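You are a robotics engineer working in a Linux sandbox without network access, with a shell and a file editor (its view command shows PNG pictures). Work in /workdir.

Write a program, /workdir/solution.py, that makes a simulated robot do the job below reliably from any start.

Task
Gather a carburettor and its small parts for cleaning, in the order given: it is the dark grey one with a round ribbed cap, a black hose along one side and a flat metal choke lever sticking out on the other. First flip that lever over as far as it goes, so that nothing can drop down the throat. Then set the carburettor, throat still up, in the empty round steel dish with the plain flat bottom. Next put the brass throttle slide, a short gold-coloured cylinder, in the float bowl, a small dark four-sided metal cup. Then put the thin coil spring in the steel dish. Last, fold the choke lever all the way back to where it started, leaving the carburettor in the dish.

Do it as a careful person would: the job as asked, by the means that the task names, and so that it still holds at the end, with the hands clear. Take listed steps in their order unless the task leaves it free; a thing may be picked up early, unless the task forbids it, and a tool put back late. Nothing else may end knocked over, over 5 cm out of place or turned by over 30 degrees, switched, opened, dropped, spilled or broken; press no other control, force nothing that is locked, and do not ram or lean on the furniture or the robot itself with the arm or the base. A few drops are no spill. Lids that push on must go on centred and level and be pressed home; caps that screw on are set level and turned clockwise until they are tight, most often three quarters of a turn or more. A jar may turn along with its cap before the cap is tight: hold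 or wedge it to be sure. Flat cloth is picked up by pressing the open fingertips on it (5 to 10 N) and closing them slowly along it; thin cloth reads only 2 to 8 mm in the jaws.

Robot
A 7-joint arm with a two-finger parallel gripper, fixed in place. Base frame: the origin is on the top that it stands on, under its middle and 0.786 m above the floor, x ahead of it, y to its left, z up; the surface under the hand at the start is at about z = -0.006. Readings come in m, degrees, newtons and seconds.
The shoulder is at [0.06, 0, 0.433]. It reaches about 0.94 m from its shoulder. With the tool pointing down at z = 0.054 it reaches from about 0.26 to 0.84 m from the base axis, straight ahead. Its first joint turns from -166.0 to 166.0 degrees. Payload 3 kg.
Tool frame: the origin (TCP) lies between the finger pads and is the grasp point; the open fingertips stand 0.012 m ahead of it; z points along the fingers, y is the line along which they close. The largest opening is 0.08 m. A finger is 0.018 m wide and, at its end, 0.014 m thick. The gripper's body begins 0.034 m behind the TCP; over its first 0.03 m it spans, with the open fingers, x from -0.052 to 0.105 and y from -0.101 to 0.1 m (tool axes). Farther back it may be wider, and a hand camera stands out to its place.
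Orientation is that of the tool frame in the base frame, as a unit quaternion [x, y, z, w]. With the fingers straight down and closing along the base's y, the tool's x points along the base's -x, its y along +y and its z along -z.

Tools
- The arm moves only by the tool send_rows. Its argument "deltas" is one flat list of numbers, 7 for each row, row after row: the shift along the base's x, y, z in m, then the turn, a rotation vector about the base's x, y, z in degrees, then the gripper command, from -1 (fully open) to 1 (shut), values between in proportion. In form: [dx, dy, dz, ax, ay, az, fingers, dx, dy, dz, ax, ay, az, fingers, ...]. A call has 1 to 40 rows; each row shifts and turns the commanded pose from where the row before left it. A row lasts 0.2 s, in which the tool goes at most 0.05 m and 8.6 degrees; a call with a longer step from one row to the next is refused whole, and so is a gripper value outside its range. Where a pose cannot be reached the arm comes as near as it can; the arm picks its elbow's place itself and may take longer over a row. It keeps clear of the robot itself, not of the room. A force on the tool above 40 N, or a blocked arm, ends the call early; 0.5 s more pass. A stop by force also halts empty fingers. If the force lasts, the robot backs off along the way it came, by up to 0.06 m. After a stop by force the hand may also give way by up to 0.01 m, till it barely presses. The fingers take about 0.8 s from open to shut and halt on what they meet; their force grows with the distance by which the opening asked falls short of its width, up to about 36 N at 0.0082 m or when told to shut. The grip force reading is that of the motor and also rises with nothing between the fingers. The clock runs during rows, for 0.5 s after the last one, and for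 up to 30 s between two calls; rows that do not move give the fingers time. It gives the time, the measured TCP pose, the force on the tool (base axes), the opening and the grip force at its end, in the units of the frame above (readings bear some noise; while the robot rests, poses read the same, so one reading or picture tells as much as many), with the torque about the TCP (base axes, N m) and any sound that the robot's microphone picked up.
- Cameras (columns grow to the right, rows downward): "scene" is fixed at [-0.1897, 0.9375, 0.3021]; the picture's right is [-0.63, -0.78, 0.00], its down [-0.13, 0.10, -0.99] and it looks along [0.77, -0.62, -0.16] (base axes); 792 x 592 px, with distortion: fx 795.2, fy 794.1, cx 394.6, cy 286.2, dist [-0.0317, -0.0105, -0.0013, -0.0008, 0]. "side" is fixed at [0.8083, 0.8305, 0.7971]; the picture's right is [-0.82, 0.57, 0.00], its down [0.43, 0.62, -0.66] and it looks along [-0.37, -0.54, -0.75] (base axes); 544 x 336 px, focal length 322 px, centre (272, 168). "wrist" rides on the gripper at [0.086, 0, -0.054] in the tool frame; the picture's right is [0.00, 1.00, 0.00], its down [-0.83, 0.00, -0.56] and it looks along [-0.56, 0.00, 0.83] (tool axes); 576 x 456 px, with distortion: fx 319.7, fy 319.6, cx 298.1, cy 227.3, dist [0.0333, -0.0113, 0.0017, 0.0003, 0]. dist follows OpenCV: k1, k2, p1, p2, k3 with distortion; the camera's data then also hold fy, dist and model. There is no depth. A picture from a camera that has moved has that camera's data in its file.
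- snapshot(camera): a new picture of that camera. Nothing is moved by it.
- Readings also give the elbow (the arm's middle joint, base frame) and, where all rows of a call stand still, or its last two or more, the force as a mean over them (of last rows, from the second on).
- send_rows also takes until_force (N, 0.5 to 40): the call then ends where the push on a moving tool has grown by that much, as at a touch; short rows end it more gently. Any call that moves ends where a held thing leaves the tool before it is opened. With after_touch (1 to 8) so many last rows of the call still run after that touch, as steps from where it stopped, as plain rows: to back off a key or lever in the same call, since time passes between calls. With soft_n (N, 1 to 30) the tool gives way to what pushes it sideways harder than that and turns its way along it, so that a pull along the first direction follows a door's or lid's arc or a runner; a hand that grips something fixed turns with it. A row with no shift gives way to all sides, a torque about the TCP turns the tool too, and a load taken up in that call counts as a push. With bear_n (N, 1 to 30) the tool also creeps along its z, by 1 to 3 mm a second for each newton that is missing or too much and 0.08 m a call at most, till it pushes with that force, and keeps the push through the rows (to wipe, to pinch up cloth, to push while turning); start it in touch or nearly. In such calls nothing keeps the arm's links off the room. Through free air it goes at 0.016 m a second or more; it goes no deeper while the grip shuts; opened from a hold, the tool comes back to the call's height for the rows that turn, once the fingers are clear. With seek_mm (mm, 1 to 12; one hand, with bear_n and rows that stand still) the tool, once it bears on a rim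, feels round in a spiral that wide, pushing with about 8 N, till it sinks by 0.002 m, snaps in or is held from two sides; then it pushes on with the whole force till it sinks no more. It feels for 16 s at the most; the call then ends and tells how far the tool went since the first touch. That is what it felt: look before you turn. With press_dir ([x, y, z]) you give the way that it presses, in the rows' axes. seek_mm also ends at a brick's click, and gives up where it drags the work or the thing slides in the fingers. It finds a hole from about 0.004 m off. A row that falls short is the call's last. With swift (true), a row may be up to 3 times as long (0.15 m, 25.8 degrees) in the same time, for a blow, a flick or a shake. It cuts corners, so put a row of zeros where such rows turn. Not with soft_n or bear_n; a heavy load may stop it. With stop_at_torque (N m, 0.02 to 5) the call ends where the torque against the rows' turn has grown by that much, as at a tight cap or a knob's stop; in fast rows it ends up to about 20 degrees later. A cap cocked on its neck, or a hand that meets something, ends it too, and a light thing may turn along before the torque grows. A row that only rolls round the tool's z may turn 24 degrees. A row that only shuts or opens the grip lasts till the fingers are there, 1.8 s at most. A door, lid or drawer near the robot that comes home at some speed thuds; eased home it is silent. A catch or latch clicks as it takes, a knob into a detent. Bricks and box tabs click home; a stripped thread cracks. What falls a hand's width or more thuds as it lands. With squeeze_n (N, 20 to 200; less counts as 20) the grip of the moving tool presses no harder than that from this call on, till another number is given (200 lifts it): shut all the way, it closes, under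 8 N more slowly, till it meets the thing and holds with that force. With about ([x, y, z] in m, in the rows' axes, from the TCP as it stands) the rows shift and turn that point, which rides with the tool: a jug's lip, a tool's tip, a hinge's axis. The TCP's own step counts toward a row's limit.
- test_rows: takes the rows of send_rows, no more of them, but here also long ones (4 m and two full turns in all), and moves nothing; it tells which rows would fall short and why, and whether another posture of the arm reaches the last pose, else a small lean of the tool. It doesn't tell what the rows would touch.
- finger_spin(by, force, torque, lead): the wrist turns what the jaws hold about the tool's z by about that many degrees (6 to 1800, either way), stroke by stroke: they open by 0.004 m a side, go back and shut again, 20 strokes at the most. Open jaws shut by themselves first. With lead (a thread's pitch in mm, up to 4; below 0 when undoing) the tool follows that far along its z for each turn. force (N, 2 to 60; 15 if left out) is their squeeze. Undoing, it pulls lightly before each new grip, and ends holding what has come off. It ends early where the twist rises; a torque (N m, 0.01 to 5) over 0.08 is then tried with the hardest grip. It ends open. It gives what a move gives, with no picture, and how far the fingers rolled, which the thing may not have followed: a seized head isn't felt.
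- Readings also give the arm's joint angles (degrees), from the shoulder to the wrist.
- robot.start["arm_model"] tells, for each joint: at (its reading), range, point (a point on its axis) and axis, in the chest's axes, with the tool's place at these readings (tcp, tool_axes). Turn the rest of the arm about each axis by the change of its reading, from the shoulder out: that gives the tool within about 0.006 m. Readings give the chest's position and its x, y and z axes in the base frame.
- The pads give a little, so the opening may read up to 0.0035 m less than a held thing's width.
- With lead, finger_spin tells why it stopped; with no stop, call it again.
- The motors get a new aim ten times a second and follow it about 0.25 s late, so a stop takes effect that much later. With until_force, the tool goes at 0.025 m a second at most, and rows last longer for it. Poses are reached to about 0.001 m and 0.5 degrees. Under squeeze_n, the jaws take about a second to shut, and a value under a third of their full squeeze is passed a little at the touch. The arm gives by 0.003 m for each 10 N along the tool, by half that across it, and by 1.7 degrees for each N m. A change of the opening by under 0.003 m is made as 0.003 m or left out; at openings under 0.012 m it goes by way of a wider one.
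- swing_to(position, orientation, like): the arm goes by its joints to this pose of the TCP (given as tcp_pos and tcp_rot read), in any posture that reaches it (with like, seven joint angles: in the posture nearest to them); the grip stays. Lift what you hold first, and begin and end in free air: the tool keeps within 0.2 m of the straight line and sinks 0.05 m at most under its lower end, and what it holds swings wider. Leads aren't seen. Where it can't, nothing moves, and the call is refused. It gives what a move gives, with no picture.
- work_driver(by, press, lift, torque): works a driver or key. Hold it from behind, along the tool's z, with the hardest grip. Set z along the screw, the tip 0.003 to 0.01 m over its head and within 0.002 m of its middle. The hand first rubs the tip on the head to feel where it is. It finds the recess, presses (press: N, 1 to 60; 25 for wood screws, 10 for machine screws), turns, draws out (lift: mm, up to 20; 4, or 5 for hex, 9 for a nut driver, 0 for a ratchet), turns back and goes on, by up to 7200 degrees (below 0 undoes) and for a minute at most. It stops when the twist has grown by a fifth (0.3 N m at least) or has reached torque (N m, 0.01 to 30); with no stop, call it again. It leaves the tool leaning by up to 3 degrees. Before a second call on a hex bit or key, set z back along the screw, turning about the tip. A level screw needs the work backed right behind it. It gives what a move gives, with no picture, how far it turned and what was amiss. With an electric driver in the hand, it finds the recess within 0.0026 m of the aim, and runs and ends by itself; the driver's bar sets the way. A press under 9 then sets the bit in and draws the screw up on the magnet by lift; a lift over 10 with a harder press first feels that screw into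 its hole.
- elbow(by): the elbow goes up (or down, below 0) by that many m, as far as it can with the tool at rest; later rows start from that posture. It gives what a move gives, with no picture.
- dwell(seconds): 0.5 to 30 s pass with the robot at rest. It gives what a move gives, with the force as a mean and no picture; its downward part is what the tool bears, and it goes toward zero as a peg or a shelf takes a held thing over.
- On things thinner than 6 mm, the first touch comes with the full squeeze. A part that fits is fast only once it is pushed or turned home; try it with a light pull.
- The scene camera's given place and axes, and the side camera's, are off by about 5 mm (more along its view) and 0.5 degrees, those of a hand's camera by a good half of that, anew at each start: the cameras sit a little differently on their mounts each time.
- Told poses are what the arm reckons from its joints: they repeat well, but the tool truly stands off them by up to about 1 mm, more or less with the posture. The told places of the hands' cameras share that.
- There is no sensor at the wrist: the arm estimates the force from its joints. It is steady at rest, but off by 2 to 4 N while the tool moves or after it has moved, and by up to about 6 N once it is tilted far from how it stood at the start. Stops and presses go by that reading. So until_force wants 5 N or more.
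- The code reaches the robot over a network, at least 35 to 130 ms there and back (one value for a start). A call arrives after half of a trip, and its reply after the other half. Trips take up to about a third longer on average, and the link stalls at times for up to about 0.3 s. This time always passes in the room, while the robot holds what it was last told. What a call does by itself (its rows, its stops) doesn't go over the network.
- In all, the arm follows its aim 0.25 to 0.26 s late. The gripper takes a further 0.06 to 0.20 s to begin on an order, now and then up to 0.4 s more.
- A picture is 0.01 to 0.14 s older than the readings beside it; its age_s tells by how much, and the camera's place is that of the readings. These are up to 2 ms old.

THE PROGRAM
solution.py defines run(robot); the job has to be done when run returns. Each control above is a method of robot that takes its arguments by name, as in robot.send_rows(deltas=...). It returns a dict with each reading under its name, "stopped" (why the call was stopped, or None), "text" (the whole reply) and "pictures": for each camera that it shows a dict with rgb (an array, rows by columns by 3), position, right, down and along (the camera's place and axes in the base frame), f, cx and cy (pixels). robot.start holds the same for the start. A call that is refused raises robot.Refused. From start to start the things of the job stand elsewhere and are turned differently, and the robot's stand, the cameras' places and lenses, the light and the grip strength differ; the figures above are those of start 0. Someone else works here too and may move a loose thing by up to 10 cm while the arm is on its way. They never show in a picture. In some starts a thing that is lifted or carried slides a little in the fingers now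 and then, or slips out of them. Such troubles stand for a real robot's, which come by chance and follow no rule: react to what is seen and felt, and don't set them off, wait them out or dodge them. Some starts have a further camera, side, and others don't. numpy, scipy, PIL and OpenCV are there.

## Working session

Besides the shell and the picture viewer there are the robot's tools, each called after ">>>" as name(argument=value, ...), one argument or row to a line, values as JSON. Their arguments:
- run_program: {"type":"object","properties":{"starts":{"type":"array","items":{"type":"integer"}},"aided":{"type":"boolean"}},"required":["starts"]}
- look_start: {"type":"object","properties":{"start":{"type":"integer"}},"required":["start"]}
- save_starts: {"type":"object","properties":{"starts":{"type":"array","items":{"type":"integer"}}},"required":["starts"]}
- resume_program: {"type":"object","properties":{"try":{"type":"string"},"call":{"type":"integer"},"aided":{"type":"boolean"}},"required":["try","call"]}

Start 0 reads:
t: 0.0
tcp_pos: [0.4757, -0.0939, 0.3147]
tcp_rot: [0.0, 1.0, 0.0, 0.0]
force: [0.0, 0.0, 0.0]
torque: [0.0, 0.0, 0.0]
opening: 0.08
grip_force: 0.1
joint angles: [15.8, -11.7, -29.2, 149.3, -8.6, 41.2, -6.4]
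elbow: [0.077, -0.037, 0.757]
chest position: [0.0, 0.0, 0.433]
chest axes: [[1.0, -0.0003, 0.0], [0.0003, 1.0, 0.0], [0.0, 0.0, 1.0]]
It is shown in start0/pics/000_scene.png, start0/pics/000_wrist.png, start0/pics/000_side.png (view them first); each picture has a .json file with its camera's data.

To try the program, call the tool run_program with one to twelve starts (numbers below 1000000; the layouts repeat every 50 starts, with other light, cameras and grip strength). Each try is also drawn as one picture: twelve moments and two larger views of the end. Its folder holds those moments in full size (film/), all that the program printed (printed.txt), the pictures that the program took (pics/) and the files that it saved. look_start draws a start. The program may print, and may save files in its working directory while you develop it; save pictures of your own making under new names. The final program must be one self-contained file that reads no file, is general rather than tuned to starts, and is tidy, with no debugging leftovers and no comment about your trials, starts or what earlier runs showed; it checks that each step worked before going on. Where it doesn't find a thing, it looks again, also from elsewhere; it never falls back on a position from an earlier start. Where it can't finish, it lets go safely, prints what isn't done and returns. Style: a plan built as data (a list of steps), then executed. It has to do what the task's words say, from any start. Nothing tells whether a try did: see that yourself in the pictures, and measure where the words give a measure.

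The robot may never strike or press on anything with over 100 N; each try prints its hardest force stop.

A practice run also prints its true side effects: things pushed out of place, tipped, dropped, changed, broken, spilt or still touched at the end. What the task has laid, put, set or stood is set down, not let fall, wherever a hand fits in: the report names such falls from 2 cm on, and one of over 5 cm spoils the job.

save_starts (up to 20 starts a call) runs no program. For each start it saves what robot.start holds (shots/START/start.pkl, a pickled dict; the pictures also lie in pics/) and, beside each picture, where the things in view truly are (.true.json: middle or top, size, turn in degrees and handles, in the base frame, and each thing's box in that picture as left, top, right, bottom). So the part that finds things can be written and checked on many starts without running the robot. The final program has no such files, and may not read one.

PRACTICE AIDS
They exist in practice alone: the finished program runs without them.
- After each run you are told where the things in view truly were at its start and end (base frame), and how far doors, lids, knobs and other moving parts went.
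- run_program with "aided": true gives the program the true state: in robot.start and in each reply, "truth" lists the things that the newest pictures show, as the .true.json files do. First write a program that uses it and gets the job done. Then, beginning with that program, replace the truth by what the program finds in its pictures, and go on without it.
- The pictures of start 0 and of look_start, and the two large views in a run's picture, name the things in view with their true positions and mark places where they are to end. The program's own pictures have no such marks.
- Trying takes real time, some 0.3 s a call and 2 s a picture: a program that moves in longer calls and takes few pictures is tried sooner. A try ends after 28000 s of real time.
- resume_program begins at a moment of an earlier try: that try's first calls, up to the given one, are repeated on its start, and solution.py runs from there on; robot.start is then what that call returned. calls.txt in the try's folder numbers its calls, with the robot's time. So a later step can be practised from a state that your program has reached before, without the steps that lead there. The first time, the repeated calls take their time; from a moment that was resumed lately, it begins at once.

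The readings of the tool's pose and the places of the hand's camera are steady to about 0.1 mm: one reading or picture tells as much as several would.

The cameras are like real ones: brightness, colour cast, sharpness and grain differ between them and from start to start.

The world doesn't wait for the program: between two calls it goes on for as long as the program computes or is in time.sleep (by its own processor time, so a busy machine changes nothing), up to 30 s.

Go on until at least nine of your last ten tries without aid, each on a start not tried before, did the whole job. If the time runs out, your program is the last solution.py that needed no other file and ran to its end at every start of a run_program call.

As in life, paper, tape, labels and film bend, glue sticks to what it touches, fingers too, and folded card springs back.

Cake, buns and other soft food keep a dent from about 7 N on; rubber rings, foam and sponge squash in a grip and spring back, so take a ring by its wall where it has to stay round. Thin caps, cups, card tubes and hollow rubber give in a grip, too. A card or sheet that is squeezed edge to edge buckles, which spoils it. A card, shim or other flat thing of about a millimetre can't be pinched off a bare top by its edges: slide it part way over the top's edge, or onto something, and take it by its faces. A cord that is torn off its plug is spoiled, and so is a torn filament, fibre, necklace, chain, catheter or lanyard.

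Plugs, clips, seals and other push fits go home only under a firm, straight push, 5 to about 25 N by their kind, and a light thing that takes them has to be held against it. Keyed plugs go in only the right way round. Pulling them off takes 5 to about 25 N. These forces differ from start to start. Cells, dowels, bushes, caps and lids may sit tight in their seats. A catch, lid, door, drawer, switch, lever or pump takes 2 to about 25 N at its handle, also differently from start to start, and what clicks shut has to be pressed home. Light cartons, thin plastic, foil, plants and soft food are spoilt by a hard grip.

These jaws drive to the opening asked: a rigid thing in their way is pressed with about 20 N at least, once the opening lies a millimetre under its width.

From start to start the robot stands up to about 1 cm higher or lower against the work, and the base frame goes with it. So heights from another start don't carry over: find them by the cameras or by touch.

```bash
cd /workdir && ls -laR . | head -50 && cat start0/pics/*.json; nproc; python3 -c "import cv2, scipy, numpy; print(cv2.__version__, scipy.__version__, numpy.__version__)"
```

```text
.:
total 16
drwxr-xr-x  4 agent agent 4096 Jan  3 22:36 .
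drwxr-xr-x 22 root  root  4096 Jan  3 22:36 ..
drwxr-xr-x  2 agent agent 4096 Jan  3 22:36 pics
drwxr-xr-x  3 agent agent 4096 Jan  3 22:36 start0

./pics:
total 8
drwxr-xr-x 2 agent agent 4096 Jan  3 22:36 .
drwxr-xr-x 4 agent agent 4096 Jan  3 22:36 ..

./start0:
total 12
drwxr-xr-x 3 agent agent 4096 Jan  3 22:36 .
drwxr-xr-x 4 agent agent 4096 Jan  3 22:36 ..
drwxr-xr-x 2 agent agent 4096 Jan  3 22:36 pics

./start0/pics:
total 1192
drwxr-xr-x 2 agent agent   4096 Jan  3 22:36 .
drwxr-xr-x 3 agent agent   4096 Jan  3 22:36 ..
-rw-r--r-- 1 agent agent    281 Jan  1  1970 000_scene.json
-rw-r--r-- 1 agent agent 538172 Jan  1  1970 000_scene.png
-rw-r--r-- 1 agent agent    196 Jan  1  1970 000_side.json
-rw-r--r-- 1 agent agent 299000 Jan  1  1970 000_side.png
-rw-r--r-- 1 agent agent    274 Jan  1  1970 000_wrist.json
-rw-r--r-- 1 agent agent 359543 Jan  1  1970 000_wrist.png
{"position": [-0.1897, 0.9375, 0.3021], "right": [-0.6269, -0.7791, 0.0], "down": [-0.1269, 0.1021, -0.9866], "along": [0.7687, -0.6186, -0.1629], "f": 795.2, "cx": 394.6, "cy": 286.2, "fy": 794.1, "dist": [-0.0317, -0.0105, -0.0013, -0.0008, 0], "model": "radial", "age_s": 0.059}{"position": [0.8083, 0.8305, 0.7971], "right": [-0.8223, 0.569, 0.0], "down": [0.4295, 0.6207, -0.656], "along": [-0.3732, -0.5394, -0.7548], "f": 322.2, "cx": 272.0, "cy": 168.0, "age_s": 0.112}{"position": [0.3893, -0.0959, 0.3684], "right": [-0.0023, 1.0, 0.0008], "down": [0.8277, 0.0015, 0.5613], "along": [0.5613, 0.0019, -0.8277], "f": 319.7, "cx": 298.1, "cy": 227.3, "fy": 319.6, "dist": [0.0333, -0.0113, 0.0017, 0.0003, 0], "model": "radial", "age_s": 0.036}2
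4.12.0 1.16.1 2.3.5
```

View /workdir/start0/pics/000_scene.png

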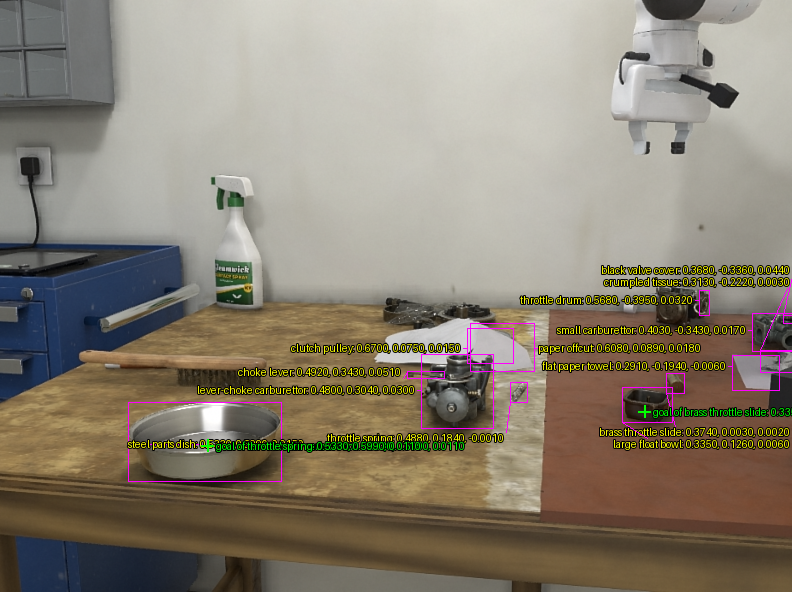

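View /workdir/start0/pics/000_wrist.png

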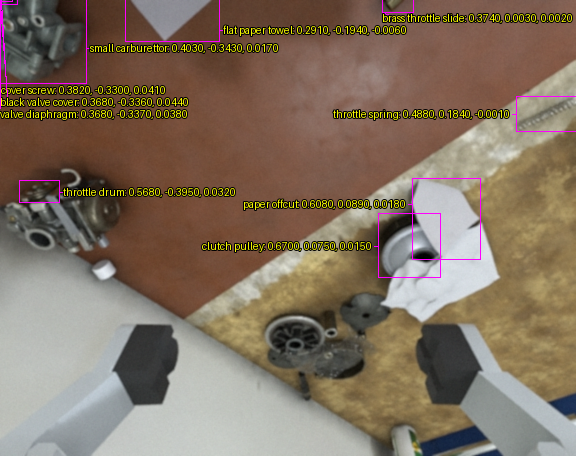

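View /workdir/start0/pics/000_side.png

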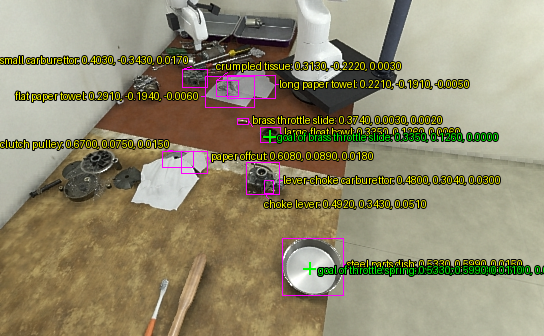

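>>> save_starts(
  starts=[0,1,2,3,4,5,6,7,8,9,10,11,12,13,14,15,16,17,18,19],
)

```text
shots/0: start.pkl, pics/000_scene.true.json, pics/000_wrist.true.json, pics/000_side.true.json
shots/1: start.pkl, pics/000_scene.true.json, pics/000_wrist.true.json, pics/000_side.true.json
shots/2: start.pkl, pics/000_scene.true.json, pics/000_wrist.true.json, pics/000_side.true.json
shots/3: start.pkl, pics/000_scene.true.json, pics/000_wrist.true.json, pics/000_side.true.json
shots/4: start.pkl, pics/000_scene.true.json, pics/000_wrist.true.json, pics/000_side.true.json
shots/5: start.pkl, pics/000_scene.true.json, pics/000_wrist.true.json, pics/000_side.true.json
shots/6: start.pkl, pics/000_scene.true.json, pics/000_wrist.true.json, pics/000_side.true.json
shots/7: start.pkl, pics/000_scene.true.json, pics/000_wrist.true.json, pics/000_side.true.json
shots/8: start.pkl, pics/000_scene.true.json, pics/000_wrist.true.json, pics/000_side.true.json
shots/9: start.pkl, pics/000_scene.true.json, pics/000_wrist.true.json, pics/000_side.true.json
shots/10: start.pkl, pics/000_scene.true.json, pics/000_wrist.true.json, pics/000_side.true.json
shots/11: start.pkl, pics/000_scene.true.json, pics/000_wrist.true.json, pics/000_side.true.json
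shots/12: start.pkl, pics/000_scene.true.json, pics/000_wrist.true.json, pics/000_side.true.json
shots/13: start.pkl, pics/000_scene.true.json, pics/000_wrist.true.json, pics/000_side.true.json
shots/14: start.pkl, pics/000_scene.true.json, pics/000_wrist.true.json, pics/000_side.true.json
shots/15: start.pkl, pics/000_scene.true.json, pics/000_wrist.true.json, pics/000_side.true.json
shots/16: start.pkl, pics/000_scene.true.json, pics/000_wrist.true.json, pics/000_side.true.json
shots/17: start.pkl, pics/000_scene.true.json, pics/000_wrist.true.json, pics/000_side.true.json
shots/18: start.pkl, pics/000_scene.true.json, pics/000_wrist.true.json, pics/000_side.true.json
shots/19: start.pkl, pics/000_scene.true.json, pics/000_wrist.true.json, pics/000_side.true.json
```

```bash
cd /workdir && ls -R shots/0 shots/1; cat shots/0/pics/000_scene.true.json; echo; python3 -c "
import pickle
d=pickle.load(open('shots/0/start.pkl','rb'))
for k,v in d.items():
    if k=='pictures':
        for c,p in v.items(): print(c,{a:(b.shape if hasattr(b,'shape') and b.ndim>1 else b) for a,b in p.items()})
    else: print(k,v)
"
```

```text
shots/0:
pics
start.pkl

shots/0/pics:
000_scene.json
000_scene.png
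000_scene.true.json
000_side.json
000_side.png
000_side.true.json
000_wrist.json
000_wrist.png
000_wrist.true.json

shots/1:
pics
start.pkl

shots/1/pics:
000_scene.json
000_scene.png
000_scene.true.json
000_side.json
000_side.png
000_side.true.json
000_wrist.json
000_wrist.png
000_wrist.true.json
{"time_s": 0.0, "things": [{"name": "choke lever", "centre": [0.492, 0.343, 0.051], "handles": [[0.507, 0.349, 0.05]], "moves": "turns", "axis": [0.0, 0.0, 1.0], "pivot": [0.472, 0.334, 0.051], "now": 0.0, "shut_open": [0.0, 50.0], "box": [407, 371, 444, 378]}, {"name": "lever-choke carburettor", "centre": [0.48, 0.304, 0.03], "size": [0.082, 0.072, 0.107], "yaw": -139.0, "tilt": 90, "foot_top_z": [-0.006, 0.066], "box": [421, 354, 493, 428]}, {"name": "steel parts dish", "centre": [0.533, 0.599, 0.015], "size": [0.15, 0.146, 0.042], "yaw": 42.0, "tilt": 0, "foot_top_z": [-0.006, 0.036], "box": [128, 402, 281, 481]}, {"name": "brass throttle slide", "centre": [0.374, 0.003, 0.002], "size": [0.037, 0.017, 0.017], "yaw": 132.0, "tilt": 0, "foot_top_z": [-0.006, 0.011], "box": [666, 373, 684, 393]}, {"name": "large float bowl", "centre": [0.335, 0.126, 0.006], "size": [0.067, 0.051, 0.024], "yaw": -69.0, "tilt": 0, "foot_top_z": [-0.006, 0.018], "box": [622, 387, 672, 422]}, {"name": "throttle spring", "centre": [0.488, 0.184, -0.001], "size": [0.059, 0.01, 0.011], "yaw": 120.0, "tilt": 0, "foot_top_z": [-0.006, 0.005], "box": [510, 382, 527, 402]}, {"name": "cover screw", "centre": [0.382, -0.33, 0.041], "size": [0.006, 0.006, 0.012], "yaw": -128.0, "tilt": 0, "foot_top_z": [0.035, 0.047]}, {"name": "crumpled tissue", "centre": [0.313, -0.222, 0.003], "corners": [[0.347, -0.252, 0.001], [0.338, -0.178, 0.002], [0.291, -0.174, 0.001], [0.307, -0.258, 0.005]], "top_z": 0.016, "box":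 [760, 350, 815, 372]}, {"name": "paper offcut", "centre": [0.608, 0.089, 0.018], "corners": [[0.592, 0.052, 0.014], [0.655, 0.095, 0.051], [0.619, 0.148, 0.01], [0.568, 0.062, -0.006]], "top_z": 0.051, "own_corners": [[0.619, 0.148, 0.01], [0.568, 0.062, -0.006], [0.592, 0.052, 0.014], [0.655, 0.095, 0.051]], "lies_open": 1.0, "box": [470, 323, 534, 371]}, {"name": "black valve cover", "centre": [0.368, -0.336, 0.044], "size": [0.037, 0.037, 0.009], "yaw": -128.0, "tilt": 0, "foot_top_z": [0.04, 0.049], "box": [783, 315, 814, 323]}, {"name": "valve diaphragm", "centre": [0.368, -0.337, 0.038], "corners": [[0.365, -0.346, 0.038], [0.384, -0.343, 0.039], [0.366, -0.326, 0.038], [0.356, -0.335, 0.038]], "top_z": 0.039}, {"name": "flat paper towel", "centre": [0.291, -0.194, -0.006], "corners": [[0.417, -0.228, -0.006], [0.314, -0.073, -0.006], [0.156, -0.172, -0.006], [0.289, -0.3, -0.001]], "top_z": 0.003, "own_corners": [[0.314, -0.073, -0.006], [0.156, -0.172, -0.006], [0.278, -0.297, 0.003], [0.417, -0.228, -0.006]], "lies_open": 1.0, "box": [732, 355, 779, 390]}, {"name": "small carburettor", "centre": [0.403, -0.343, 0.017], "size": [0.069, 0.099, 0.047], "yaw": -128.0, "tilt": 0, "foot_top_z": [-0.006, 0.041], "box": [752, 313, 813, 351]}, {"name": "clutch pulley", "centre": [0.67, 0.075, 0.015], "size": [0.102, 0.102, 0.043], "yaw": -139.0, "tilt": 0, "foot_top_z": [-0.006, 0.037], "box": [467, 328, 513, 363]}, {"name": "long paper towel", "centre": [0.221, -0.191, -0.005], "corners": [[0.294, -0.267, -0.005], [0.216, -0.071, -0.006], [0.133, -0.126, -0.006], [0.257, -0.284, -0.004]], "top_z": -0.001, "own_corners": [[0.216, -0.071, -0.006], [0.133, -0.126, -0.006], [0.257, -0.284, -0.004], [0.284, -0.168, -0.004]], "lies_open": 1.0}, {"name": "throttle drum", "centre":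 [0.568, -0.395, 0.032], "handles": [[0.566, -0.395, 0.054]], "moves": "turns", "axis": [0.99, 0.11, 0.0], "pivot": [0.568, -0.394, 0.032], "now": -0.0, "shut_open": [0.0, 75.0], "box": [699, 290, 709, 315]}]}
stopped None
text t: 0.0
tcp_pos: [0.4757, -0.0939, 0.3147]
tcp_rot: [0.0, 1.0, 0.0, 0.0]
force: [0.0, 0.0, 0.0]
torque: [0.0, 0.0, 0.0]
opening: 0.08
grip_force: 0.1
joint angles: [15.8, -11.7, -29.2, 149.3, -8.6, 41.2, -6.4]
elbow: [0.077, -0.037, 0.757]
chest position: [0.0, 0.0, 0.433]
chest axes: [[1.0, -0.0003, 0.0], [0.0003, 1.0, 0.0], [0.0, 0.0, 1.0]]
t 0.0
tcp_pos [0.4757, -0.0939, 0.3147]
tcp_rot [0.0, 1.0, 0.0, 0.0]
force [0.0, 0.0, 0.0]
torque [0.0, 0.0, 0.0]
opening 0.08
grip_force 0.1
joint angles [15.8, -11.7, -29.2, 149.3, -8.6, 41.2, -6.4]
elbow [0.077, -0.037, 0.757]
chest position [0.0, 0.0, 0.433]
chest axes [[1.0, -0.0003, 0.0], [0.0003, 1.0, 0.0], [0.0, 0.0, 1.0]]
scene {'position': array([-0.1897,  0.9375,  0.3021]), 'right': array([-0.6269, -0.7791,  0.    ]), 'down': array([-0.1269,  0.1021, -0.9866]), 'along': array([ 0.7687, -0.6186, -0.1629]), 'f': 795.2, 'cx': 394.6, 'cy': 286.2, 'fy': 794.1, 'dist': array([-0.0317, -0.0105, -0.0013, -0.0008,  0.    ]), 'model': 'radial', 'age_s': 0.059, 'rgb': (592, 792, 3)}
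wrist {'position': array([ 0.3893, -0.0959,  0.3684]), 'right': array([-2.3e-03,  1.0e+00,  8.0e-04]), 'down': array([0.8277, 0.0015, 0.5613]), 'along': array([ 0.5613,  0.0019, -0.8277]), 'f': 319.7, 'cx': 298.1, 'cy': 227.3, 'fy': 319.6, 'dist': array([ 0.0333, -0.0113,  0.0017,  0.0003,  0.    ]), 'model': 'radial', 'age_s': 0.036, 'rgb': (456, 576, 3)}
side {'position': array([0.8083, 0.8305, 0.7971]), 'right': array([-0.8223,  0.569 ,  0.    ]), 'down': array([ 0.4295,  0.6207, -0.656 ]), 'along': array([-0.3732, -0.5394, -0.7548]), 'f': 322.2, 'cx': 272.0, 'cy': 168.0, 'age_s': 0.112, 'rgb': (336, 544, 3)}
arm_model {'at': [15.81, -11.66, -29.19, 149.35, -8.6, 41.2, -6.43], 'range': [[-164.0, 164.0], [-99.0, 99.0], [-164.0, 164.0], [6.0, 174.0], [-164.0, 164.0], [-33.0, 179.0], [-209.0, 119.0]], 'point': [[0.06, 0.0, 0.0], [0.06, 0.0, 0.0], [-0.0014, -0.0174, 0.3095], [0.0774, -0.0369, 0.3241], [0.3883, -0.084, 0.0888], [0.3883, -0.084, 0.0888], [0.4758, -0.0938, -0.0182]], 'axis': [[0.0, 0.0, 1.0], [-0.2725, 0.9622, 0.0], [-0.1944, -0.0551, 0.9794], [0.2216, 0.9701, 0.0985], [0.6544, -0.0731, -0.7526], [0.111, 0.9938, 0.0], [-0.0003, 0.0001, -1.0]], 'slides': [False, False, False, False, False, False, False], 'tcp': [0.4757, -0.0938, -0.1182], 'tool_axes': [[-1.0, -0.0011, 0.0003], [-0.0011, 1.0, 0.0001], [-0.0003, 0.0001, -1.0]]}
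```

>>> save_starts(
  starts=[20,21,22,23,24,25,26,27,28,29,30,31,32,33,34,35,36,37,38,39],
)

```text
shots/20: start.pkl, pics/000_scene.true.json, pics/000_wrist.true.json, pics/000_side.true.json
shots/21: start.pkl, pics/000_scene.true.json, pics/000_wrist.true.json, pics/000_side.true.json
shots/22: start.pkl, pics/000_scene.true.json, pics/000_wrist.true.json, pics/000_side.true.json
shots/23: start.pkl, pics/000_scene.true.json, pics/000_wrist.true.json, pics/000_side.true.json
shots/24: start.pkl, pics/000_scene.true.json, pics/000_wrist.true.json, pics/000_side.true.json
shots/25: start.pkl, pics/000_scene.true.json, pics/000_wrist.true.json, pics/000_side.true.json
shots/26: start.pkl, pics/000_scene.true.json, pics/000_wrist.true.json, pics/000_side.true.json
shots/27: start.pkl, pics/000_scene.true.json, pics/000_wrist.true.json, pics/000_side.true.json
shots/28: start.pkl, pics/000_scene.true.json, pics/000_wrist.true.json, pics/000_side.true.json
shots/29: start.pkl, pics/000_scene.true.json, pics/000_wrist.true.json, pics/000_side.true.json
shots/30: start.pkl, pics/000_scene.true.json, pics/000_wrist.true.json, pics/000_side.true.json
shots/31: start.pkl, pics/000_scene.true.json, pics/000_wrist.true.json, pics/000_side.true.json
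shots/32: start.pkl, pics/000_scene.true.json, pics/000_wrist.true.json, pics/000_side.true.json
shots/33: start.pkl, pics/000_scene.true.json, pics/000_wrist.true.json, pics/000_side.true.json
shots/34: start.pkl, pics/000_scene.true.json, pics/000_wrist.true.json, pics/000_side.true.json
shots/35: start.pkl, pics/000_scene.true.json, pics/000_wrist.true.json, pics/000_side.true.json
shots/36: start.pkl, pics/000_scene.true.json, pics/000_wrist.true.json, pics/000_side.true.json
shots/37: start.pkl, pics/000_scene.true.json, pics/000_wrist.true.json, pics/000_side.true.json
shots/38: start.pkl, pics/000_scene.true.json, pics/000_wrist.true.json, pics/000_side.true.json
shots/39: start.pkl, pics/000_scene.true.json, pics/000_wrist.true.json, pics/000_side.true.json
```

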